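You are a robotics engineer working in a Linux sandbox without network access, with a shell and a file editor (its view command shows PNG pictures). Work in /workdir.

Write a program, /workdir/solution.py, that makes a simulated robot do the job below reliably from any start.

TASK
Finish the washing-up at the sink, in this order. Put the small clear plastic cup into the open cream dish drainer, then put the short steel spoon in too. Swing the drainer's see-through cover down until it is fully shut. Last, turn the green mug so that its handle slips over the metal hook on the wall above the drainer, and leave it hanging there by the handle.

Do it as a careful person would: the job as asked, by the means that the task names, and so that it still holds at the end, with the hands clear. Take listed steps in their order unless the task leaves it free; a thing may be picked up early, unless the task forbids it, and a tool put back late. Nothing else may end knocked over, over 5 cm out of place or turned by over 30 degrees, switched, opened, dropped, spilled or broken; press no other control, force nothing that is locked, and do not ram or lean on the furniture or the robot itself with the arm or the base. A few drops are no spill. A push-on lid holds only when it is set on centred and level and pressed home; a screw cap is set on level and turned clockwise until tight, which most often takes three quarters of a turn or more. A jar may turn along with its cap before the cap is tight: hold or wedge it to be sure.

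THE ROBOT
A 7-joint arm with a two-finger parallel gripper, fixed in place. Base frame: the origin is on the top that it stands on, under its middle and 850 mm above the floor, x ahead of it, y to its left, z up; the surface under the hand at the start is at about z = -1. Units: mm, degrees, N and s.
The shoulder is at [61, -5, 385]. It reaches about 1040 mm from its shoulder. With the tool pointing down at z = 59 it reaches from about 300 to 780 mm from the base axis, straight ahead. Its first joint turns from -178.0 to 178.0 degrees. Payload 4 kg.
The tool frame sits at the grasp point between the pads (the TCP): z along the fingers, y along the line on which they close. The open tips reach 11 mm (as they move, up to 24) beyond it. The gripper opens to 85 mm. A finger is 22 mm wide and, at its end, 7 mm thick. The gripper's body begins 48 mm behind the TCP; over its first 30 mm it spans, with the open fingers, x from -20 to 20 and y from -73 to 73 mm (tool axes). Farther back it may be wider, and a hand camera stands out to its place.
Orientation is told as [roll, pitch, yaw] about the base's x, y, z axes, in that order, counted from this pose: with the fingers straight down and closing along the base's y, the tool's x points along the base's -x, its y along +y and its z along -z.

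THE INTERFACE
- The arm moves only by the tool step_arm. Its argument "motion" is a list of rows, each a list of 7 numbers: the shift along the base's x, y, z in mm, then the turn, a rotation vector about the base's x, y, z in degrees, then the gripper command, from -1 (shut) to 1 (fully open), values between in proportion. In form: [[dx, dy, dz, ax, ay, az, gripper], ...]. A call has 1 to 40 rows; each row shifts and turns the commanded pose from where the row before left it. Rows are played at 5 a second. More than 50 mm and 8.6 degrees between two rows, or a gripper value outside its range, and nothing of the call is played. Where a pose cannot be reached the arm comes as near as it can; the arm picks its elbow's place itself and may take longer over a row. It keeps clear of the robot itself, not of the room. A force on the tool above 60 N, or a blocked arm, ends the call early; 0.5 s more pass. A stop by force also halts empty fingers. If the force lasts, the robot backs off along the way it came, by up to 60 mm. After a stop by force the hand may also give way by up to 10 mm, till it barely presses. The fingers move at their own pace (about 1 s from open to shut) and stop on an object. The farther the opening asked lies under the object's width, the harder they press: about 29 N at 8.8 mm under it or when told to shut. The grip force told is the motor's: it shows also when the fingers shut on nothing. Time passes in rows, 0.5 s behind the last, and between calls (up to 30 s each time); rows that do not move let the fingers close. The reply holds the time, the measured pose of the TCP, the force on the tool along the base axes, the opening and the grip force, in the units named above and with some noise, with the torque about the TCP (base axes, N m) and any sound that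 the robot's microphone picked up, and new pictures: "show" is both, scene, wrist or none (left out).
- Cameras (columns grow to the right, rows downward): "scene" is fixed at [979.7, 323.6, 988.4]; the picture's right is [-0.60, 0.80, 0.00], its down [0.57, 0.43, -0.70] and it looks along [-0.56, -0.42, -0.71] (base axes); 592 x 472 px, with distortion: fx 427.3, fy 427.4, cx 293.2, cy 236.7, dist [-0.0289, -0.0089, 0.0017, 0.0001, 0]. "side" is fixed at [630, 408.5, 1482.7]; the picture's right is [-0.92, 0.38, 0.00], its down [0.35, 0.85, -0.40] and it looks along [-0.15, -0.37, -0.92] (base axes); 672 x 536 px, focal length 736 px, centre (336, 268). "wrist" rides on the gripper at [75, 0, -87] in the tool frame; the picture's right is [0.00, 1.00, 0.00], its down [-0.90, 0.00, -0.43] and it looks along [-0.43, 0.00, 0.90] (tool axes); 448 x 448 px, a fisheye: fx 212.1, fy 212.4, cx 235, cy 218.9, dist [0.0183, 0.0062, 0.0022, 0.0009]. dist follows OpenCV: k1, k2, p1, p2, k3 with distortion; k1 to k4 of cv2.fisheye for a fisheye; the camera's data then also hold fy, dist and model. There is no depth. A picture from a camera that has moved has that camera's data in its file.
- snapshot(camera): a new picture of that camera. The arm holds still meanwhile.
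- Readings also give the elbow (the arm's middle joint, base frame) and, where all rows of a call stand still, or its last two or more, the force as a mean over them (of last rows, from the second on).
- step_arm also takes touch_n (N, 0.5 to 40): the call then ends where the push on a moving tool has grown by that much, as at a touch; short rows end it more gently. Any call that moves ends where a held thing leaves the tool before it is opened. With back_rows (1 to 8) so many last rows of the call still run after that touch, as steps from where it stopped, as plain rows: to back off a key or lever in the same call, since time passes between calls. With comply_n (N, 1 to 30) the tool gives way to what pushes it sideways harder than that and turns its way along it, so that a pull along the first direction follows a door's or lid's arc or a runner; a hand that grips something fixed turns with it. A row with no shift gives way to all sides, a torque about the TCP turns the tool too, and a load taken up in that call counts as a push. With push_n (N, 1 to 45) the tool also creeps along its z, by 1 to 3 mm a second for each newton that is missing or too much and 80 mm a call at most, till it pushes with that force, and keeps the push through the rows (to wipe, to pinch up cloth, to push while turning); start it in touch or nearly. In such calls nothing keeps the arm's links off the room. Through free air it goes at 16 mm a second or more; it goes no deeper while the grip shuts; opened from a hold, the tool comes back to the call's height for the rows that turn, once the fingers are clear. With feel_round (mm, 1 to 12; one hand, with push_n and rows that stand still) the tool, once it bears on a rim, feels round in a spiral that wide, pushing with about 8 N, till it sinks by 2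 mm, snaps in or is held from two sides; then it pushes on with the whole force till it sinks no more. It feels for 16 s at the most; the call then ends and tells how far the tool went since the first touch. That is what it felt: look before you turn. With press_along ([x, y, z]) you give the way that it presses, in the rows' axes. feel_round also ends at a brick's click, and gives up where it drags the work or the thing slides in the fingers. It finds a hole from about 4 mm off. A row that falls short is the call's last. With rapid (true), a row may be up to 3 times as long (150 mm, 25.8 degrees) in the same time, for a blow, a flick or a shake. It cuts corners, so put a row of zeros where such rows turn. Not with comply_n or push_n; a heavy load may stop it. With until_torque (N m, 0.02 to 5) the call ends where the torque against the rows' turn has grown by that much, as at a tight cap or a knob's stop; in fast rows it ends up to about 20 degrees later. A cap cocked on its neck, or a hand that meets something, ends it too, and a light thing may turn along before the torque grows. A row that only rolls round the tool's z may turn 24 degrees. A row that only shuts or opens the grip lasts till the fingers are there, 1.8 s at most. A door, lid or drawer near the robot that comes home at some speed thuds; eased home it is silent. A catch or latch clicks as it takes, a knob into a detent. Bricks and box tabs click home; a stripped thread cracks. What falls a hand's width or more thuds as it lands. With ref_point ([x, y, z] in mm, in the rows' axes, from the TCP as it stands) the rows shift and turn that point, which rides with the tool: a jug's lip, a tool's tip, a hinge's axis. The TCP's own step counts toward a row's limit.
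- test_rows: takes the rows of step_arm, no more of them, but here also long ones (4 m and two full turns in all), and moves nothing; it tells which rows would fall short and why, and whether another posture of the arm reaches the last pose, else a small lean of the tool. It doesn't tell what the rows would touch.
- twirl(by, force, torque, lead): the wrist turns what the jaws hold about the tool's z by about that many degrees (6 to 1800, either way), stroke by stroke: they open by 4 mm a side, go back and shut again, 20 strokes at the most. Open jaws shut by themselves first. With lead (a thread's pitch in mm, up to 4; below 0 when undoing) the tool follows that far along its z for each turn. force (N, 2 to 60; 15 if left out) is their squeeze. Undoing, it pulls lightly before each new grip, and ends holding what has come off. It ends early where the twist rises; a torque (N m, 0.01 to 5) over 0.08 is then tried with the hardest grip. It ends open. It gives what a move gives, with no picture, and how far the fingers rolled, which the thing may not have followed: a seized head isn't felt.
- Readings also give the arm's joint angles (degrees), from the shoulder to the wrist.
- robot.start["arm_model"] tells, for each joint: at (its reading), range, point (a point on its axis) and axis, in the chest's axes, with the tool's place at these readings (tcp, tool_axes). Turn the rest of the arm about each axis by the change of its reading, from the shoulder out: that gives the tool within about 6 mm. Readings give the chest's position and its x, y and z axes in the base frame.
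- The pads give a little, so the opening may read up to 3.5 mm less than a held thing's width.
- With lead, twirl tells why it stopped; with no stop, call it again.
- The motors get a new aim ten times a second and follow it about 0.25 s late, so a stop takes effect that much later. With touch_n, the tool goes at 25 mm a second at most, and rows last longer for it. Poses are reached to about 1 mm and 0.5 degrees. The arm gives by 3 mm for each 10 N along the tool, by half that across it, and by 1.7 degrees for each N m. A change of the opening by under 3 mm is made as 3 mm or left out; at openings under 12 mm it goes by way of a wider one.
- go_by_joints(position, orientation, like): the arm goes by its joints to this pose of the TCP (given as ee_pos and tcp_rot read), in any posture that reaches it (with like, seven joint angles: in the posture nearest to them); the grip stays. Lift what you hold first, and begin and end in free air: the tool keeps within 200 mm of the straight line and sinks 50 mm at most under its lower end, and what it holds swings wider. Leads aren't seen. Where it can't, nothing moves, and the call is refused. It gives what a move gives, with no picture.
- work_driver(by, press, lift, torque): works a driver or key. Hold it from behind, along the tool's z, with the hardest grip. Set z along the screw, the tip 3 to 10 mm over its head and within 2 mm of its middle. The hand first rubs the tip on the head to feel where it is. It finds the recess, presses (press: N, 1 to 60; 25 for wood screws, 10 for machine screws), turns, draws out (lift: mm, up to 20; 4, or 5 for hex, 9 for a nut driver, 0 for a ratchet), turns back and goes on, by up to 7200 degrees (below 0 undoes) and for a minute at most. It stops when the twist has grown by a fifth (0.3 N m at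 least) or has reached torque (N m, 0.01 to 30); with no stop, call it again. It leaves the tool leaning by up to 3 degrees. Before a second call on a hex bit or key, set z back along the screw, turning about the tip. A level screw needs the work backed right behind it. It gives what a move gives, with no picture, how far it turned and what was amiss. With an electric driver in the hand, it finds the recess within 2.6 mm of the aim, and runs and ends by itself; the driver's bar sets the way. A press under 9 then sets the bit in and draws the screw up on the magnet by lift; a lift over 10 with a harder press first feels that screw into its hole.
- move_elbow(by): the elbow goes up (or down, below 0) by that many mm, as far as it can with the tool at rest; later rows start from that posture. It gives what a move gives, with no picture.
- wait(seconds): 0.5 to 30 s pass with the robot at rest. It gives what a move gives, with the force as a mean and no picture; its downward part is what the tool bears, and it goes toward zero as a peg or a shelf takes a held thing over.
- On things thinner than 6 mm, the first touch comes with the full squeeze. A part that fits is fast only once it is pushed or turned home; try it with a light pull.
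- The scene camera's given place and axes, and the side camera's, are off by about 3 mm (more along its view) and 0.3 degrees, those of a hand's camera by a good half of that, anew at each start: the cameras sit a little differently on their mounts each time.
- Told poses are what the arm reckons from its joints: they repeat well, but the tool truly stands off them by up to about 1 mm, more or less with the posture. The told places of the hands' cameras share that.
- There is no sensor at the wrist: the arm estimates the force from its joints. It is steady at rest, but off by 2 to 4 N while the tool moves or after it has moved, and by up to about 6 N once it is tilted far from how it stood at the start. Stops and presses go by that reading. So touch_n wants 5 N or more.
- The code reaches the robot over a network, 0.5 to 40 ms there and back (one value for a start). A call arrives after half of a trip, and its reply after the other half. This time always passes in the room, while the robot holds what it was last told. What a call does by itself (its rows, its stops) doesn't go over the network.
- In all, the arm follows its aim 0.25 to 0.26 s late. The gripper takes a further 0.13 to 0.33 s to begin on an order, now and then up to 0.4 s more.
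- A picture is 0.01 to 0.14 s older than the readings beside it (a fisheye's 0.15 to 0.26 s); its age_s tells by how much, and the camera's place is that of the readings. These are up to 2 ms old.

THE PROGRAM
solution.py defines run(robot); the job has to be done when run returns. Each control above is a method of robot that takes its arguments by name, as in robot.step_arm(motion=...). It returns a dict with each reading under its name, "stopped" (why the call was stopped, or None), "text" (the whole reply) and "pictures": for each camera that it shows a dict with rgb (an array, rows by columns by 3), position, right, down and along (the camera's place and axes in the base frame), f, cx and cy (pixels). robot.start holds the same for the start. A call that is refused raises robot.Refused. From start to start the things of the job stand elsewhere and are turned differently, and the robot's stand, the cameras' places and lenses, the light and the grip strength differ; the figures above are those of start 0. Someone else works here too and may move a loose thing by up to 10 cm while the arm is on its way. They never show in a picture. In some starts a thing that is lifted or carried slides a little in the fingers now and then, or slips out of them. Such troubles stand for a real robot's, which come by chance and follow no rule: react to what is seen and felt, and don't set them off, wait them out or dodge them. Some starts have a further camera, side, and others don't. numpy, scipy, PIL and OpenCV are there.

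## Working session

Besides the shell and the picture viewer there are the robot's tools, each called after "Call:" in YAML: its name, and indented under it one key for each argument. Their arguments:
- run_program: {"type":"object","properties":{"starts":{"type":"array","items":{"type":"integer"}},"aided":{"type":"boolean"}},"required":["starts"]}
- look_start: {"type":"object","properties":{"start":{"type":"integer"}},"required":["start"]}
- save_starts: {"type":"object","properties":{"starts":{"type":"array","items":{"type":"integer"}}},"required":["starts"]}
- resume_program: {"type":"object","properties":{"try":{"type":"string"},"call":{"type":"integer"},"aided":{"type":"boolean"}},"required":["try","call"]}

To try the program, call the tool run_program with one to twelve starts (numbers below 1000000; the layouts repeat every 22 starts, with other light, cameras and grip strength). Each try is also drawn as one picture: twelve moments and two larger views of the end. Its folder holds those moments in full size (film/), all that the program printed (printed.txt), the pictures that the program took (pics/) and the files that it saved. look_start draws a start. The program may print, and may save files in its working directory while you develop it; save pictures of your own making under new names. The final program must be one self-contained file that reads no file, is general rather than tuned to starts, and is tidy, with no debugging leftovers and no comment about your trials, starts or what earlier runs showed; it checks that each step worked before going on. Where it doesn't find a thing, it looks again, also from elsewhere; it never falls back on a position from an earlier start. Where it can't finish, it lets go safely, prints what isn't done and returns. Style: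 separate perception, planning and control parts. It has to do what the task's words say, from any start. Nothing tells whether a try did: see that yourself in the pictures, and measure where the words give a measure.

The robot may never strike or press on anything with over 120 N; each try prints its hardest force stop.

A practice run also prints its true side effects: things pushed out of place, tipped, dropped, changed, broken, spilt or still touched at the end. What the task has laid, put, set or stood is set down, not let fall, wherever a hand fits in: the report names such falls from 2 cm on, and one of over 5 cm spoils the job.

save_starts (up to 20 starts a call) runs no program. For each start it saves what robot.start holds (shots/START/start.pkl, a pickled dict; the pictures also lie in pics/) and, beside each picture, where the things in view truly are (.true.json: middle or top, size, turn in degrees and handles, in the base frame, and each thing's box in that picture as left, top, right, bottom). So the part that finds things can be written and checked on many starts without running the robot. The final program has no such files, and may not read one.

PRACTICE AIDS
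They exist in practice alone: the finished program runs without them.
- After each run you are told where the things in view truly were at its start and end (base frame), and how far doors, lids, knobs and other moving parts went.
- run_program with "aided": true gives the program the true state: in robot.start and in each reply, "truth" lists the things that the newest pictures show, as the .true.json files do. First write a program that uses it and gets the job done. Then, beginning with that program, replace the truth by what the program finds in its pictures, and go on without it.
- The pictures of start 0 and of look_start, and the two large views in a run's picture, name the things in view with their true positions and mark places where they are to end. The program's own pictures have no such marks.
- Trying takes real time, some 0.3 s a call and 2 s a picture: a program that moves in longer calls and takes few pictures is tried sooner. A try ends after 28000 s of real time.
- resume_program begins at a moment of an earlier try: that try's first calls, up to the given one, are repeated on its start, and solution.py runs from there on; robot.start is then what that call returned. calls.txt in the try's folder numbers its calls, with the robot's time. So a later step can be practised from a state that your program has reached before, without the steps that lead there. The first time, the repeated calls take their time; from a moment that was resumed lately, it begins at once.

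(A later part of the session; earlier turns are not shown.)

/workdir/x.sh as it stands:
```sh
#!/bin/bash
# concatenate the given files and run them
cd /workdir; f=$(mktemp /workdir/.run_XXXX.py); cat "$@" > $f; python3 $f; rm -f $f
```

```bash
cd /workdir && ls -la . src dev | head -100 && wc -l src/*.py && cat build.sh P.sh M.sh
```

```text
.:
total 184
drwxr-xr-x  9 agent agent  4096 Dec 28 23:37 .
drwxr-xr-x 22 root  root   4096 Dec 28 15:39 ..
-rwxr-xr-x  1 agent agent   125 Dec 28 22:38 M.sh
-rwxr-xr-x  1 agent agent   125 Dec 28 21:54 P.sh
-rw-r--r--  1 agent agent 31416 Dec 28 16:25 all.txt
-rwxr-xr-x  1 agent agent   314 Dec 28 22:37 build.sh
drwxr-xr-x  2 agent agent  4096 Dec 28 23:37 dev
-rw-r--r--  1 agent agent   288 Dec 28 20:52 mk.sh
-rw-r--r--  1 agent agent   703 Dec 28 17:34 mont.py
-rw-r--r--  1 agent agent   807 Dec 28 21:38 mt.py
drwxr-xr-x  2 agent agent  4096 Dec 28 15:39 pics
drwxr-xr-x 34 agent agent  4096 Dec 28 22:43 runs
drwxr-xr-x 30 agent agent  4096 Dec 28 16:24 shots
-rw-r--r--  1 agent agent 78640 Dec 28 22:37 solution.py
drwxr-xr-x  2 agent agent  4096 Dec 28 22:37 src
drwxr-xr-x  3 agent agent  4096 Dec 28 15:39 start0
-rw-r--r--  1 agent agent   559 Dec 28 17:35 tr.py
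-rw-r--r--  1 agent agent  3088 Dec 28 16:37 util.py
drwxr-xr-x  2 agent agent  4096 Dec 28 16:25 view
-rwxr-xr-x  1 agent agent   139 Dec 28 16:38 x.sh

dev:
total 268
drwxr-xr-x 2 agent agent  4096 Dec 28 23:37 .
drwxr-xr-x 9 agent agent  4096 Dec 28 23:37 ..
-rw-r--r-- 1 agent agent  2629 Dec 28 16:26 base.py
-rw-r--r-- 1 agent agent   293 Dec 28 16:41 common_test.py
-rw-r--r-- 1 agent agent  2538 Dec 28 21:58 data.py
-rw-r--r-- 1 agent agent  3961 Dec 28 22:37 debug.py
-rw-r--r-- 1 agent agent   885 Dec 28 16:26 e1.py
-rw-r--r-- 1 agent agent  1175 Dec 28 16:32 e2.py
-rw-r--r-- 1 agent agent  3867 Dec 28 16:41 e3.py
-rw-r--r-- 1 agent agent  2837 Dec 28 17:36 e4.py
-rw-r--r-- 1 agent agent  2205 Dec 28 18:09 e5.py
-rw-r--r-- 1 agent agent   551 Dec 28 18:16 e6.py
-rw-r--r-- 1 agent agent  1814 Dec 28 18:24 e7.py
-rw-r--r-- 1 agent agent   354 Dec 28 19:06 e8.py
-rw-r--r-- 1 agent agent  1195 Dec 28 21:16 e9.py
-rw-r--r-- 1 agent agent  1216 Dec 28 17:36 exp.py
-rw-r--r-- 1 agent agent  7279 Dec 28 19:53 flow1.py
-rw-r--r-- 1 agent agent  1198 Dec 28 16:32 kin.py
-rw-r--r-- 1 agent agent   384 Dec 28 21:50 m1.py
-rw-r--r-- 1 agent agent  5612 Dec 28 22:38 mock.py
-rw-r--r-- 1 agent agent   710 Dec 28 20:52 model.py
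-rw-r--r-- 1 agent agent   124 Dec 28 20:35 models.py
-rw-r--r-- 1 agent agent   327 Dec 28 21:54 p1.py
-rw-r--r-- 1 agent agent   291 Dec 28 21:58 p10.py
-rw-r--r-- 1 agent agent   307 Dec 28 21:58 p11.py
-rw-r--r-- 1 agent agent  1230 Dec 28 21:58 p12.py
-rw-r--r-- 1 agent agent  1406 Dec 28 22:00 p13.py
-rw-r--r-- 1 agent agent  2030 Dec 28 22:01 p14.py
-rw-r--r-- 1 agent agent   437 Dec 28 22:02 p15.py
-rw-r--r-- 1 agent agent   671 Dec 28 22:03 p16.py
-rw-r--r-- 1 agent agent   525 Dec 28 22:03 p17.py
-rw-r--r-- 1 agent agent  1103 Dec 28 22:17 p18.py
-rw-r--r-- 1 agent agent   328 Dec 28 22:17 p19.py
-rw-r--r-- 1 agent agent   680 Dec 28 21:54 p2.py
-rw-r--r-- 1 agent agent   635 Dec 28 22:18 p20.py
-rw-r--r-- 1 agent agent   531 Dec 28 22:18 p21.py
-rw-r--r-- 1 agent agent   860 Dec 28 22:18 p22.py
-rw-r--r-- 1 agent agent   760 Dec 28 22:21 p23.py
-rw-r--r-- 1 agent agent  1081 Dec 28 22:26 p24.py
-rw-r--r-- 1 agent agent   702 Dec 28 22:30 p25.py
-rw-r--r-- 1 agent agent  1905 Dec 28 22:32 p26.py
-rw-r--r-- 1 agent agent   282 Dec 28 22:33 p27.py
-rw-r--r-- 1 agent agent   821 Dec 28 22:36 p28.py
-rw-r--r-- 1 agent agent   665 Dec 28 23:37 p29.py
-rw-r--r-- 1 agent agent  1105 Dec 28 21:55 p3.py
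-rw-r--r-- 1 agent agent  1388 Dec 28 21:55 p4.py
-rw-r--r-- 1 agent agent   379 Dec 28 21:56 p5.py
-rw-r--r-- 1 agent agent  1129 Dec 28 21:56 p6.py
-rw-r--r-- 1 agent agent  1236 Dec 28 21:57 p7.py
-rw-r--r-- 1 agent agent   637 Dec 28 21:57 p8.py
-rw-r--r-- 1 agent agent   456 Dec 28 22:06 p9.py
-rw-r--r-- 1 agent agent 14359 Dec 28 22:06 perc_v0.py
-rw-r--r-- 1 agent agent  1951 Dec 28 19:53 spy.py
-rw-r--r-- 1 agent agent   539 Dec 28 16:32 t1.py
-rw-r--r-- 1 agent agent  2092 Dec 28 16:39 t2.py
-rw-r--r-- 1 agent agent  1101 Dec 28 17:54 t3.py
-rw-r--r-- 1 agent agent   935 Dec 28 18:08 t4.py
-rw-r--r-- 1 agent agent  2053 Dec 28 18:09 t5.py
-rw-r--r-- 1 agent agent   768 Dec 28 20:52 t6.py
-rw-r--r-- 1 agent agent  1073 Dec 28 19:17 t7.py
-rw-r--r-- 1 agent agent   965 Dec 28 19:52 t8.py
-rw-r--r-- 1 agent agent   786 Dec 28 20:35 t9.py

src:
total 96
drwxr-xr-x 2 agent agent  4096 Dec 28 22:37 .
drwxr-xr-x 9 agent agent  4096 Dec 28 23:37 ..
-rw-r--r-- 1 agent agent  3095 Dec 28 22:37 0_common.py
-rw-r--r-- 1 agent agent  1396 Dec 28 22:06 1_shapes.py
-rw-r--r-- 1 agent agent 16166 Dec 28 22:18 2_perception.py
-rw-r--r-- 1 agent agent  8837 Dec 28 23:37 2b_things.py
-rw-r--r-- 1 agent agent 16559 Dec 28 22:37 3_planning.py
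-rw-r--r-- 1 agent agent  9871 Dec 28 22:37 3b_plans.py
-rw-r--r-- 1 agent agent  4021 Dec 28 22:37 4_control.py
-rw-r--r-- 1 agent agent 15102 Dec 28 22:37 5_task.py
  114 src/0_common.py
   31 src/1_shapes.py
  308 src/2_perception.py
  189 src/2b_things.py
  319 src/3_planning.py
  187 src/3b_plans.py
   92 src/4_control.py
  327 src/5_task.py
 1567 total
#!/bin/bash
# build.sh [extra files]: join the parts into solution.py
cd /workdir; python3 - "$@" <<'P'
import sys,glob
parts=[open(f).read().strip('\n') for f in sorted(glob.glob('src/*.py'))+sys.argv[1:]]
open('solution.py','w').write('\n\n\n'.join(parts)+'\n')
P
python3 -c "import solution"; wc -l solution.py
#!/bin/bash
cd /workdir; ./x.sh src/0_common.py src/1_shapes.py src/2*.py src/3_planning.py src/3b_plans.py dev/data.py "$@"
#!/bin/bash
cd /workdir; OMP_NUM_THREADS=1 OPENBLAS_NUM_THREADS=1 ./x.sh src/*.py dev/data.py dev/mock.py <(echo; echo "$1")
```

```bash
cd /workdir && cat src/0_common.py src/1_shapes.py
```

```text
"""Washing-up at the sink: cup and spoon into the drainer, cover shut, mug onto its hook.

Lengths are in mm, angles in degrees, forces in N. Poses are 4x4 matrices in the base frame.
The drainer's own frame lies on the counter under the middle of the cover's hinge:
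x along the hinge (towards the ribs), y out of the drainer's front, z up.
"""
import contextlib
import itertools
from dataclasses import dataclass, replace

import cv2
import numpy as np
from scipy.spatial.transform import Rotation

# ======================================================================================
# Geometry
# ======================================================================================

X, Y, Z = np.eye(3)


class Trouble(Exception):
    """A step did not work out."""


class Impasse(Trouble):
    """A step found no way to go on."""


def unit(v):
    v = np.asarray(v, float)
    return v / np.linalg.norm(v, axis=-1, keepdims=True)


def heading(angle):
    """Level unit vector(s) at this angle from x."""
    a = np.radians(angle)
    return np.stack([np.cos(a), np.sin(a), np.zeros_like(a)], -1)


def bearing(v):
    return np.degrees(np.arctan2(v[1], v[0]))


def wrap(angle):
    return (angle + 180) % 360 - 180


def shift(*offset):
    pose = np.eye(4)
    pose[:3, 3] = np.hstack(offset)
    return pose


def raised(pose, height):
    return shift(0, 0, height) @ pose


def backed(pose, length):
    return pose @ shift(0, 0, -length)


def turn(axis, angle, about=(0, 0, 0)):
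    pose = np.eye(4)
    pose[:3, :3] = Rotation.from_rotvec(unit(axis) * angle, degrees=True).as_matrix()
    pose[:3, 3] = about - pose[:3, :3] @ about
    return pose


def frame(origin, z, x):
    """The pose at origin with this z axis and its x axis as near to x as can be."""
    z = unit(z)
    x = unit(x - z * np.dot(x, z))
    pose = shift(origin)
    pose[:3, :3] = np.column_stack([x, np.cross(z, x), z])
    return pose


def standing(x, y, z, yaw):
    return shift(x, y, z) @ turn(Z, yaw)


def invert(pose):
    return np.linalg.inv(pose)


def apply(pose, points):
    return np.asarray(points, float) @ pose[:3, :3].T + pose[:3, 3]


def difference(a, b):
    """Shift and rotation vector that take pose a to pose b."""
    return b[:3, 3] - a[:3, 3], Rotation.from_matrix(b[:3, :3] @ a[:3, :3].T).as_rotvec(degrees=True)


def distance(a, b):
    """How far two poses are apart, in mm and in degrees."""
    move, spin = difference(a, b)
    return np.linalg.norm(move), np.linalg.norm(spin)


def subdivide(poses, step, angle):
    """The poses after the first, with so many more between them that no gap exceeds step or angle."""
    result = []
    for a, b in zip(poses, poses[1:]):
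        move, spin = difference(a, b)
        count = max(1, int(np.ceil(max(np.linalg.norm(move) / step, np.linalg.norm(spin) / angle))))
        for part in np.arange(1, count + 1) / count:
            pose = shift(a[:3, 3] + part * move)
            pose[:3, :3] = Rotation.from_rotvec(part * spin, degrees=True).as_matrix() @ a[:3, :3]
            result.append(pose)
    return result


# ======================================================================================
# Shapes of the things and of the hand
# ======================================================================================

COUNTER_Z = 3.0
TUB_RIM_Z, TUB_FLOOR_Z = 127.0, 18.0
TUB_RIM = (198.0, -163.0, 223.0, 52.0)          # half width, back, front, corner radius
TUB_RIM_WIDTH = 14.5
RIBS_X, RIBS_Y, RIBS_Z = 0.5 + 33.7 * np.arange(5), (-90.0, 145.0), 51.0
HINGE = np.array([0.0, 0.0, 279.0])
COVER_OPEN = 112.0
COVER_PROFILE = [(0, 279), (120, 274), (175, 246), (208, 195), (212, 130)]      # (y, z) when shut
TAB = np.array([0.0, 222.0, 133.0])             # middle of the cover's white tab when shut
TAB_SIZE = (100.0, 24.0, 5.0)

CUP_HEIGHT, CUP_TOP_R, CUP_FOOT_R = 81.0, 36.7, 24.5
MUG_HEIGHT, MUG_R, MUG_BODY_R = 78.0, 39.0, 37.0
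MUG_HANDLE = [(40, 0, 66.5), (54, 0, 66), (63.5, 0, 60), (66.5, 0, 50), (65.5, 0, 30), (57.5, 0, 20), (40, 0, 13.5)]
HOOK_WIRE = [(0, 10.5, 553), (0, 10.5, 497), (0, 22, 485), (0, 33, 486), (0, 41.5, 495), (0, 42.5, 512)]
WALL_BEHIND_HINGE = 175.0

FINGER_REACH = 24.0                             # the shut fingers' tips beyond the TCP
FULL_OPENING = 85.0
CAMERA_IN_TOOL = frame((75, 0, -87), (-0.43, 0, 0.903), X)


def cover_pose(angle):
    """The motion, in the drainer's frame, that opens the shut cover by this angle."""
    return turn(X, angle, HINGE)
```

```bash
cd /workdir && cat src/2_perception.py
```

```text
# ======================================================================================
# Perception
# ======================================================================================

class View:
    """A picture with its camera, and the fields of edges and colours that things are told by."""

    def __init__(self, picture, balls=()):
        self.eye = np.array(picture["position"], float)
        self.axes = np.array([picture[name] for name in ("right", "down", "along")], float)
        self.focal = np.float32([picture["f"], picture.get("fy", picture["f"])])
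        self.middle = np.float32([picture["cx"], picture["cy"]])
        self.dist = np.float32(picture["dist"] if picture.get("dist") is not None else np.zeros(5))
        self.fisheye = picture.get("model") == "fisheye"
        rgb = picture["rgb"].astype(np.float32)
        self.clear = self.clear_pixels(rgb.shape[:2], balls)
        self.colour = cv2.GaussianBlur(rgb, (0, 0), 0.8)
        self.light = np.log(self.colour.mean(2) + 8)
        self.green = self.greenness()
        sharp = self.edge_field()
        self.edges = [cv2.GaussianBlur(np.dstack([sharp, self.clear]), (0, 0), blur) for blur in (0.8, 2.2)]

    def clear_pixels(self, size, balls):
        """1 where the picture shows the room, 0 on the robot and outside the lens's circle."""
        clear = np.ones(size, np.float32)
        if self.fisheye:
            rows, columns = np.indices(size)
            clear *= np.hypot(columns - size[1] / 2, rows - size[0] / 2) < 0.52 * size[0]
        for *centre, radius in balls:
            ray = centre - self.eye
            length = np.linalg.norm(ray)
            if length > 1.2 * radius and ray @ self.axes[2] > 0.2 * length:
                circle = heading(np.arange(0, 360, 22.5)) * radius / np.sqrt(1 - (radius / length) ** 2)
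                corners = self.pixels(apply(frame(centre, ray, self.axes[0]), circle))
                cv2.fillConvexPoly(clear, np.round(corners).astype(np.int32), 0)
        return clear

    def greenness(self):
        """Near 1 on the mug's colour, whatever the camera's colour cast."""
        logs = np.log(self.colour + 8)
        logs -= np.median(logs[::4, ::4][self.clear[::4, ::4] > 0], axis=0)
        excess = logs[..., 1] - 0.75 * logs[..., 0] - 0.25 * logs[..., 2]
        return np.clip((excess - 0.14) / 0.12, 0, 1) * self.clear

    def edge_field(self):
        """Direction of the edge at each pixel as a doubled angle; near unit length where it stands out of the grain."""
        root = np.sqrt(self.colour + 4)
        red, green, blue = cv2.split(root)
        channels = cv2.merge([(red + green + blue) / 3, 0.5 * (red - green), 0.35 * (green - blue)])
        dx, dy = cv2.Scharr(channels, -1, 1, 0), cv2.Scharr(channels, -1, 0, 1)
        xx, yy, xy = (cv2.GaussianBlur((a * b).sum(2), (0, 0), 0.8) for a, b in ((dx, dx), (dy, dy), (dx, dy)))
        grain = np.percentile((xx + yy)[::3, ::3][self.clear[::3, ::3] > 0], 25)
        shading = sum((cv2.GaussianBlur(slope, (0, 0), 3) ** 2).sum(2) for slope in (dx, dy))
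        return np.dstack([yy - xx, -2 * xy]) * (self.clear / (xx + yy + 2 * shading + 0.8 * grain))[..., None]

    def pixels(self, points):
        """Column and row of each point."""
        return np.stack(self.lens(*np.moveaxis((points - self.eye) @ self.axes.T, -1, 0)), -1)

    def lens(self, x, y, z):
        """Column and row of points given in the camera's own axes."""
        k = self.dist
        if self.fisheye:
            spread = np.sqrt(x * x + y * y + 1e-9)
            angle = np.arctan2(spread, z)
            square = angle * angle
            scale = angle * (1 + square * (k[0] + square * (k[1] + square * (k[2] + square * k[3])))) / spread
            a, b = x * scale, y * scale
        else:
            depth = np.maximum(z, 1)
            a, b = np.clip(x / depth, -1.2, 1.2), np.clip(y / depth, -1.2, 1.2)
            square = a * a + b * b
            scale = 1 + square * (k[0] + square * (k[1] + square * k[4])) + 2 * (k[2] * b + k[3] * a)
            a, b = a * scale + k[3] * square, b * scale + k[2] * square
        return self.focal[0] * a + self.middle[0], self.focal[1] * b + self.middle[1]

    def relative(self, poses):
        """Turns and shifts from the poses' frames into the camera's, and the camera's place in those frames."""
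        offsets = poses[:, :3, 3] - self.eye
        eyes = -np.einsum("mij,mi->mj", poses[:, :3, :3], offsets)
        return np.float32(self.axes @ poses[:, :3, :3]), np.float32(offsets @ self.axes.T)[..., None], np.float32(eyes)

    def read(self, field, poses, points):
        """The field's values (poses, points) where a thing's points appear; 0 outside the picture."""
        turns, shifts, _ = self.relative(poses)
        return cv2.remap(field, *self.lens(*np.moveaxis(turns @ np.float32(points).T + shifts, 1, 0)), cv2.INTER_LINEAR)

    def support(self, poses, outline, blurred=False):
        """How well the picture's edges run along an outline at each of the poses, from -1 to 1."""
        turns, shifts, eyes = self.relative(poses)
        points, tangents, weights = outline(eyes)
        points = turns @ np.swapaxes(points, -1, -2) + shifts
        ahead = points + turns @ np.swapaxes(tangents, -1, -2)
        (column, row), (next_column, next_row) = (self.lens(*np.moveaxis(p, 1, 0)) for p in (points, ahead))
        dx, dy = next_column - column, next_row - row
        field = cv2.remap(self.edges[blurred], column, row, cv2.INTER_LINEAR)
        share = weights / (dx * dx + dy * dy + 1e-6)
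        cosines, sines = share * (dx * dx - dy * dy), share * 2 * dx * dy
        total = weights.sum(-1)
        agreement = (cosines * field[..., 0] + sines * field[..., 1]).sum(-1)
        mean = (weights[..., None] * field).sum(-2)
        streaks = (cosines.sum(-1) * mean[:, 0] + sines.sum(-1) * mean[:, 1]) / total
        return (agreement - 0.5 * streaks) / np.maximum(mean[:, 2], 0.7 * total)


# An outline is a function of the camera's places (m, 3) in the thing's frame that gives
# points (m, k, 3), their tangents (m, k, 3) and their weights (m, k); m may be left out.

def ring(radius, height, count, weight=1.0):
    angles = np.arange(count) * 360 / count
    return radius * heading(angles) + height * Z, heading(angles + 90), np.full(count, weight)


def stroke(corners, step, weight=1.0):
    """Evenly spread points along a line through these corners."""
    corners = np.array(corners, float)
    run = np.r_[0, np.cumsum(np.linalg.norm(np.diff(corners, axis=0), axis=1))]
    marks = np.linspace(0, run[-1], max(1, round(run[-1] / step)) + 1)
    ends = np.stack([np.interp(marks, run, axis) for axis in corners.T], -1)
    return (ends[1:] + ends[:-1]) / 2, unit(np.diff(ends, axis=0)), np.full(len(ends) - 1, weight)


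def rectangle(middle, first, second):
    return [middle + a * first / 2 + b * second / 2 for a, b in ((1, 1), (-1, 1), (-1, -1), (1, -1), (1, 1))]


def rim_line(inset):
    half, back, front, radius = TUB_RIM
    centres = [(half - radius, front - radius), (radius - half, front - radius),
               (radius - half, back + radius), (half - radius, back + radius)]
    line = [(*centre, TUB_RIM_Z) + (radius - inset) * heading(90 * quarter + angle)
            for quarter, centre in enumerate(centres) for angle in range(0, 91, 15)]
    return line + line[:1]


def flanks(eyes, foot, top, height, weight, count=6):
    """The two lines along which a cone is seen edge-on."""
    aside = np.hypot(eyes[:, 0], eyes[:, 1]) + 1e-6
    graze = (foot + (top - foot) * eyes[:, 2] / height) / aside
    sides = heading(bearing(eyes.T)[:, None] + np.outer(np.degrees(np.arccos(np.clip(graze, -1, 1))), np.float32([1, -1])))
    runs = np.repeat((top - foot) * sides + np.float32(height * Z), count, 1)
    parts = np.tile(np.linspace(0.2, 0.8, count, dtype=np.float32), 2)[:, None]
    slant = np.minimum(1.5 * aside / np.hypot(aside, eyes[:, 2] - height / 2), 1)
    weights = np.repeat((weight * slant * (np.abs(graze) < 0.95))[:, None], 2 * count, 1)
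    return np.repeat(foot * sides, count, 1) + parts * runs, runs / height, weights


def tube(eyes, line, radius):
    """The two edges of a round rod along a line."""
    middle, along, weights = line
    across = np.cross(along, unit(eyes[:, None] - middle))
    slant = np.linalg.norm(across, axis=-1) + 1e-6
    return [(middle + side * across / slant[..., None], along, weights * slant ** 2) for side in (-radius, radius)]


def joined(eyes, *lines):
    points, tangents, weights = zip(*lines)
    return [np.concatenate([np.broadcast_to(np.float32(part), (len(eyes),) + part.shape[-rank:]) for part in parts], 1)
            for parts, rank in ((points, 2), (tangents, 2), (weights, 1))]


def fixed(*lines):
    """The outline of lines that look the same from everywhere."""
    arrays = [np.float32(np.concatenate(parts)) for parts in zip(*lines)]
    return lambda eyes: arrays


def cup_outline(eyes):
    return joined(eyes, ring(CUP_TOP_R, CUP_HEIGHT - 1, 36), ring(CUP_FOOT_R, 1, 20, 0.8),
                  flanks(eyes, CUP_FOOT_R, CUP_TOP_R - 1.2, CUP_HEIGHT, 1.0))


def behind_mug(points, eyes):
    """Whether the mug's body hides these points."""
    rays = eyes[:, None] - points
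    level = (rays[..., :2] ** 2).sum(-1) + 1e-6
    middle = -(points[..., :2] * rays[..., :2]).sum(-1) / level
    half = np.sqrt(np.maximum(middle ** 2 - ((points[..., :2] ** 2).sum(-1) - MUG_BODY_R ** 2) / level, 0))
    ends = np.sort([(z - points[..., 2]) / (rays[..., 2] + 1e-6) for z in (0, MUG_HEIGHT)], axis=0)
    return np.maximum(np.maximum(middle - half, ends[0]), 0.01) < np.minimum(middle + half, ends[1])


def mug_outline(eyes):
    floor, floor_along, floor_weights = ring(MUG_BODY_R - 2, 5, 24, 0.5)
    rays = eyes[:, None] - floor
    mouth = floor + rays * ((MUG_HEIGHT - 5) / np.maximum(rays[..., 2:], 1))
    foot, foot_along, foot_weights = ring(MUG_BODY_R, 2, 24, 0.5)
    handle, along, weights = stroke(MUG_HANDLE, 6)
    return joined(eyes, ring(MUG_R, MUG_HEIGHT, 40), flanks(eyes, MUG_BODY_R, MUG_BODY_R, MUG_HEIGHT, 0.5),
                  (floor, floor_along, floor_weights * (np.hypot(mouth[..., 0], mouth[..., 1]) < MUG_R - 4)),
                  (foot, foot_along, foot_weights * ~behind_mug(1.04 * foot, eyes)),
                  *tube(eyes, (handle, along, weights * ~behind_mug(handle, eyes)), 3.5))


def hook_outline(eyes):
    return joined(eyes, *tube(eyes, stroke(HOOK_WIRE, 5), 1.2), stroke(rectangle((0, 2, 561.5), 71 * X, 74.5 * Z), 7),
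                  stroke(rectangle((0, 7, 558), 27 * X, 27 * Z), 6))


SPOON_OUTLINE = fixed(stroke([(15, 6, 9), (-63, 7.5, 3), (-63, -7.5, 3), (15, -6, 9)], 5),
                      stroke((41.5, 0, 11) + heading(np.linspace(-160, 160, 25)) * (27.5, 20, 0), 5))
RIM_OUTLINE = fixed(stroke(rim_line(TUB_RIM_WIDTH / 2), 36))
DRAINER_OUTLINE = fixed(stroke(rim_line(0), 18), stroke(rim_line(TUB_RIM_WIDTH), 18),
                        *(stroke([(x, y, RIBS_Z) for y in RIBS_Y], 24, 1.5) for x in RIBS_X))
COVER_OUTLINE = fixed(stroke(rectangle(TAB, TAB_SIZE[0] * X, TAB_SIZE[1] * Y), 6),
                      *(stroke([(x, 0, 140), (x, 0, 240)], 12) for x in (-183, 183)))
TAB_OUTLINE = fixed(*(stroke([TAB + (x, y, 2.5) for x in (-50, 50)], 8) for y in (-12, 12)),
                    *(stroke([TAB + (x, y, 2.5) for y in (-11, 11)], 2) for x in (-50, 50)))


def nudges(steps):
    """Poses from rows of shifts and rotation vectors."""
    poses = np.tile(np.eye(4), (len(steps), 1, 1))
    poses[:, :3, 3] = steps[:, :3]
    poses[:, :3, :3] = Rotation.from_rotvec(steps[:, 3:], degrees=True).as_matrix()
    return poses


def lattice(xs, ys, zs=(0,), yaws=(0,)):
    """Level poses for all combinations of these values."""
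    return nudges(np.stack([a.ravel() for a in np.meshgrid(xs, ys, zs, 0.0, 0.0, yaws)], 1))


def backing(views, outline, blurred=False):
    """A score for poses: the outline's mean support in these views."""
    def score(poses):
        batches = np.array_split(poses, 1 + len(poses) // 4000)
        return np.mean([np.concatenate([view.support(batch, outline, blurred) for batch in batches]) for view in views], 0)
    return score


def peaks(poses, scores, count, apart):
    """The best poses that differ from one another in place or heading."""
    scores, found = scores.copy(), []
    while len(found) < count and np.isfinite(scores).any():
        found.append(poses[scores.argmax()])
        near = np.linalg.norm(poses[:, :3, 3] - found[-1][:3, 3], axis=1) < apart
        scores[near & (poses[:, :3, 0] @ found[-1][:3, 0] > 0.8)] = -np.inf
    return found


def climb(score, pose, spread, pivot=None, caution=0.0, rounds=7, count=56):
    """The best-scoring pose near this one, and its score.

    spread tells how far it may well be off along and about the pivot's axes; caution prices going that far.
    """
    random = np.random.default_rng(0)
    pivot = pose if pivot is None else pivot
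    rest = invert(pivot) @ pose
    mean, scatter = np.zeros(6), np.eye(6)
    for _ in range(rounds):
        steps = (mean + random.normal(size=(count, 6)) @ np.linalg.cholesky(scatter).T) * np.greater(spread, 0)
        worth = score(pivot @ nudges(steps * spread) @ rest) - caution * (steps ** 2).sum(1)
        best = steps[np.argsort(-worth)[:count // 7]]
        mean, scatter = best.mean(0), 0.75 * np.cov(best.T) + 0.25 * scatter + 1e-6 * np.eye(6)
    found = pivot @ nudges(mean[None] * spread) @ rest
    return found[0], float(score(found)[0])


def best_fit(fits):
    return max(fits, key=lambda fit: fit[1], default=(None, -1.0))


def search(views, outline, poses, spread, count=4):
    """The outline's best fit at or near any of these poses, and its score."""
    starts = peaks(poses, backing(views, outline, True)(poses), count, 25)
    return best_fit(climb(backing(views, outline), start, spread) for start in starts)


def find_drainer(view):
    """The drainer's frame, anywhere within the arm's reach, and its score."""
    middles = lattice(np.arange(-300, 900, 14), np.arange(-800, 800, 14), yaws=range(0, 90, 5))
    middles = middles[np.abs(np.linalg.norm(middles[:, :2, 3], axis=1) - 550) < 300]
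    hinge = shift(0, -(TUB_RIM[1] + TUB_RIM[2]) / 2, 0)
    starts = peaks(middles, backing([view], RIM_OUTLINE, True)(middles @ hinge), 4, 40)
    rough = [climb(backing([view], DRAINER_OUTLINE, True), start @ turn(Z, quarter) @ hinge, (8, 8, 0, 0, 0, 2.5), rounds=5)
             for start in starts for quarter in (0, 90, 180, 270)]
    return search([view], DRAINER_OUTLINE, np.array([pose for pose, _ in rough]), (4, 4, 0, 0, 0, 1), 6)


def find_open_cover(view, drainer):
    """The angle at which the cover's tab shows as a bright plate, and its score."""
    angles = np.arange(20, 126, 0.5)
    poses = np.array([drainer @ cover_pose(angle) for angle in angles])
    patches = [((-40, 0, 40), (-5, 5)), ((-66, -62), (-5, 0, 5)), ((62, 66), (-5, 0, 5)),
               ((-40, 0, 40), (-24, -20)), ((-40, 0, 40), (20, 24))]
    plate, *around = (view.read(view.light, poses, TAB + lattice(*patch)[:, :3, 3]).mean(1) for patch in patches)
    scores = view.support(poses, COVER_OUTLINE) + np.clip(plate - np.max(around, 0), -0.3, 0.3)
    return angles[scores.argmax()], scores.max()


def find_low_cover(view, drainer):
    """The angle of a shut or nearly shut cover whose tab is seen from above, and its score."""
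    angles = np.arange(-1, 20, 0.2)
    scores = view.support(np.array([drainer @ cover_pose(angle) for angle in angles]), TAB_OUTLINE)
    return angles[scores.argmax()], scores.max()


def find_hook(view, drainer):
    """The hook's frame, anywhere on the wall above the drainer, and its score."""
    wall = drainer @ shift(0, -WALL_BEHIND_HINGE, 0)
    return search([view], hook_outline, wall @ lattice(np.arange(-260, 260, 4), 0, np.arange(-120, 120, 4)), (3, 0, 3, 0, 0, 0))


def refine_hook(views, hook):
    """The hook's frame from close views on it, and its score."""
    steps = np.arange(-30, 31, 3)
    return search(views, hook_outline, hook @ lattice(steps, steps, steps), (2, 2, 2, 0, 0, 0))
```

```bash
cd /workdir && cat src/2b_things.py
```

```text
@dataclass
class Kind:
    """How a loose thing looks and lies. A rest is its pose in a level frame, with the headings worth trying."""

    outline: object
    rests: dict
    core: np.ndarray
    green: bool
    sure: float


@dataclass
class Thing:
    """A loose thing as it was found: its place is a level frame on the surface under it."""

    name: str
    rest: str
    place: np.ndarray
    score: float

    @property
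    def lie(self):
        return KINDS[self.name].rests[self.rest][0]

    @property
    def pose(self):
        return self.place @ self.lie


def on_its_side(foot, top, height, roll=0.0):
    """A vessel lying with its mouth towards x."""
    taper = np.degrees(np.arctan2(top - foot, height))
    return shift(-height / 2, 0, 0) @ turn(Y, 90 - taper) @ shift(-foot, 0, 0) @ turn(Z, roll)


def on_its_head(height):
    return turn(X, 180, height / 2 * Z)


KINDS = {
    "cup": Kind(cup_outline, {"upright": (np.eye(4), [0]), "inverted": (on_its_head(CUP_HEIGHT), [0]),
                              "lying": (on_its_side(CUP_FOOT_R, CUP_TOP_R + 1, CUP_HEIGHT), range(0, 360, 12))},
                np.vstack([ring(18, z, 4)[0] for z in (30, 70)]), False, 0.34),
    "spoon": Kind(SPOON_OUTLINE, {"upright": (np.eye(4), range(0, 360, 8))},
                  np.array([(x, 0, 8) for x in (-40, 0, 40)]), False, 0.42),
    "mug": Kind(mug_outline, {"upright": (np.eye(4), range(0, 360, 8)), "inverted": (on_its_head(MUG_HEIGHT), range(0, 360, 8)),
                              "lying left": (on_its_side(MUG_BODY_R, MUG_R + 2, MUG_HEIGHT, 58), range(0, 360, 8)),
                              "lying right": (on_its_side(MUG_BODY_R, MUG_R + 2, MUG_HEIGHT, -58), range(0, 360, 8))},
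                ring(31, 68, 12)[0], True, 0.62),
}


def in_tub(spots):
    """Whether spots in the drainer's frame lie within the rim."""
    half, back, front, _ = TUB_RIM
    return (np.abs(spots[..., 0]) < half) & (spots[..., 1] > back) & (spots[..., 1] < front)


def open_spots(drainer, eye, step):
    """Level frames on the counter, the tub's floor and its ribs that the tub's wall does not hide from the eye."""
    frames = lattice(np.arange(-330, 420, step), np.arange(-150, 430, step))
    x, y = frames[:, :2, 3].T
    inside = (np.abs(x) < 150) & (y > -105) & (y < 175)
    frames[:, 2, 3] = np.where(inside, np.where(x < RIBS_X[0] - 12, TUB_FLOOR_Z, RIBS_Z), COUNTER_Z)
    eye, tops = apply(invert(drainer), eye), frames[:, :3, 3] + 15 * Z
    at_rim = tops + (eye - tops) * (TUB_RIM_Z - tops[:, 2:]) / (eye[2] - tops[:, 2:])
    beside = (np.abs(x) > 185) | (y > 205)
    return drainer @ frames[np.where(in_tub(at_rim), inside, beside)]


def handle_contrast(view, poses):
    """How much greener the picture is along the mug's handle than to both sides of it."""
    line = stroke([(45, 0, 66.5)] + MUG_HANDLE[1:-1], 5)[0]
    on, left, right = (view.read(view.green, poses, line + side * Y) for side in (0, -11, 11))
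    return (on - np.maximum(left, right)).clip(0).mean(1)


def likeness(views, kind, blurred=False):
    """A score for poses of a thing, from its outline and its colour."""
    edges = backing(views, kind.outline, blurred)

    def colour(view, poses):
        green = view.read(view.green, poses, kind.core).mean(1)
        return 0.15 * green + 0.25 * handle_contrast(view, poses) if kind.green else -0.4 * green
    return lambda poses: edges(poses) + np.mean([colour(view, poses) for view in views], 0)


def fit_thing(views, thing, caution=0.0):
    """The thing at the nearby place that fits the views best."""
    kind = KINDS[thing.name]
    spread = (3, 3, 0, 0, 0, 3 * (len(kind.rests[thing.rest][1]) > 1))
    pose, score = climb(likeness(views, kind), thing.pose, spread, thing.place, caution)
    return replace(thing, place=pose @ invert(thing.lie), score=score)


def candidates(view, drainer, name, rest):
    """The few places in this view that look most like the thing in this rest."""
    kind = KINDS[name]
    lie, yaws = kind.rests[rest]
    spots = open_spots(drainer, view.eye, 5)
    clear, green = (view.read(field, spots @ lie, kind.core).mean(1) for field in (view.clear, view.green))
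    likely = spots[(clear > 0.5) & ((green > 0.3) == kind.green)]
    if not len(likely):
        return []
    places = (likely[:, None] @ lattice(0, 0, yaws=yaws)).reshape(-1, 4, 4)
    scores = np.concatenate([likeness([view], kind, True)(part @ lie) for part in np.array_split(places, 1 + len(places) // 30000)])
    return [Thing(name, rest, place, 0.0) for place in peaks(places, scores - rib_handicap(places), 6, 20)]


def rib_handicap(places):
    """The ribs' many edges flatter any outline that is laid on them."""
    return 0.1 * (places[..., 2, 3] > (TUB_FLOOR_Z + RIBS_Z) / 2)


def find_thing(views, drainer, name, rests, lenience=1.0):
    """The best match for a thing in one of these rests, or None if that is not good enough."""
    finds = [fit_thing(views, thing) for view in views for rest in rests for thing in candidates(view, drainer, name, rest)]
    thing, score = best_fit((thing, thing.score - rib_handicap(thing.place)) for thing in finds)
    return thing if score > lenience * KINDS[name].sure else None


def track_thing(view, thing, reach):
    """The thing if it still is within reach of its place and turned much as it was, else None."""
    kind, steps = KINDS[thing.name], np.arange(-reach, reach + 1, 3)
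    places = thing.place @ lattice(steps, steps)
    starts = peaks(places, likeness([view], kind, True)(places @ thing.lie), 3, 6)
    found = max((fit_thing([view], replace(thing, place=place), 0.003) for place in starts), key=lambda fit: fit.score)
    return found if found.score > 0.8 * kind.sure else None


def find_mug_grip(view, tool, grip):
    """The tool's pose in the frame of the mug that it holds, or None if the mug is not seen in the hand."""
    kind, mug = KINDS["mug"], tool @ invert(grip)
    rough = [climb(likeness([view], kind, True), tool @ turn(Y, pivot) @ invert(grip), (3, 2, 3, 3, 5, 4), tool, 0.004)[0]
             for pivot in (-14, 0, 14)]
    fits = [climb(likeness([view], kind), start, (2, 2, 2, 3, 3, 3), tool, 0.002, 10, 112) for start in [mug] + rough]
    pose, score = best_fit((pose, score - 0.003 * distance(pose, mug)[1]) for pose, score in fits)
    return invert(pose) @ tool if score > 0.35 else None


def mug_hangs(view, hook):
    """Whether the mug's green fills the room just under the hook."""
    steps = (-15, 0, 15)
    return view.read(view.green, hook[None], lattice(steps, 40, np.add(steps, 441))[:, :3, 3]).mean() > 0.4


class Room:
    """What is known of the drainer, its cover, the hook and the loose things."""

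    def __init__(self):
        self.drainer = self.hook = self.cover_angle = None
        self.drainer_views = []
        self.things = {}

    def take_overview(self, views):
        """Learns what it can from one view of each camera; the hand's camera tells the drainer's place best."""
        fits = [(view, *find_drainer(view)) for view in sorted(views, key=lambda view: not view.fisheye)]
        seen = [(view, drainer) for view, drainer, score in fits if score > 0.45]
        if seen and self.drainer is None:
            self.drainer = seen[0][1]
        seen = [(view, drainer, self.drainer @ invert(drainer)) for view, drainer in seen if not view.fisheye]
        angle, score = best_fit(find_open_cover(view, drainer) for view, drainer, _ in seen)
        self.cover_angle = angle if score > 0.62 else None
        for view, drainer, mend in seen:
            hook, score = find_hook(view, drainer)
            if score > 0.3 and self.hook is None:
                self.hook = mend @ hook
        for name, (view, drainer, mend) in itertools.product(("mug", "cup"), seen):
            thing = None if name in self.things else find_thing([view], drainer, name, ["upright"], 0.7)
            if thing and all(distance(thing.place, other.place)[0] > 60 for other in self.things.values()):
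                self.things[name] = replace(thing, place=mend @ thing.place)

    def watch_drainer(self, view):
        """Corrects the drainer's place from a view that shows all of it; tells whether this one does."""
        pose, score = climb(backing([view], DRAINER_OUTLINE), self.drainer, (3, 3, 0, 0, 0, 0.8))
        if score < 0.48:
            pose, score = find_drainer(view)
        if score < 0.48:
            return False
        earlier = self.drainer_views[-2:] if distance(pose, self.drainer)[0] < 8 else []
        self.drainer_views = earlier + [view]
        self.drainer = climb(backing(self.drainer_views, DRAINER_OUTLINE), pose, (1.5, 1.5, 0, 0, 0, 0.4))[0]
        return True

    def spot(self, thing):
        """Where a thing is in the drainer's frame."""
        return apply(invert(self.drainer), thing.place[:3, 3])
```

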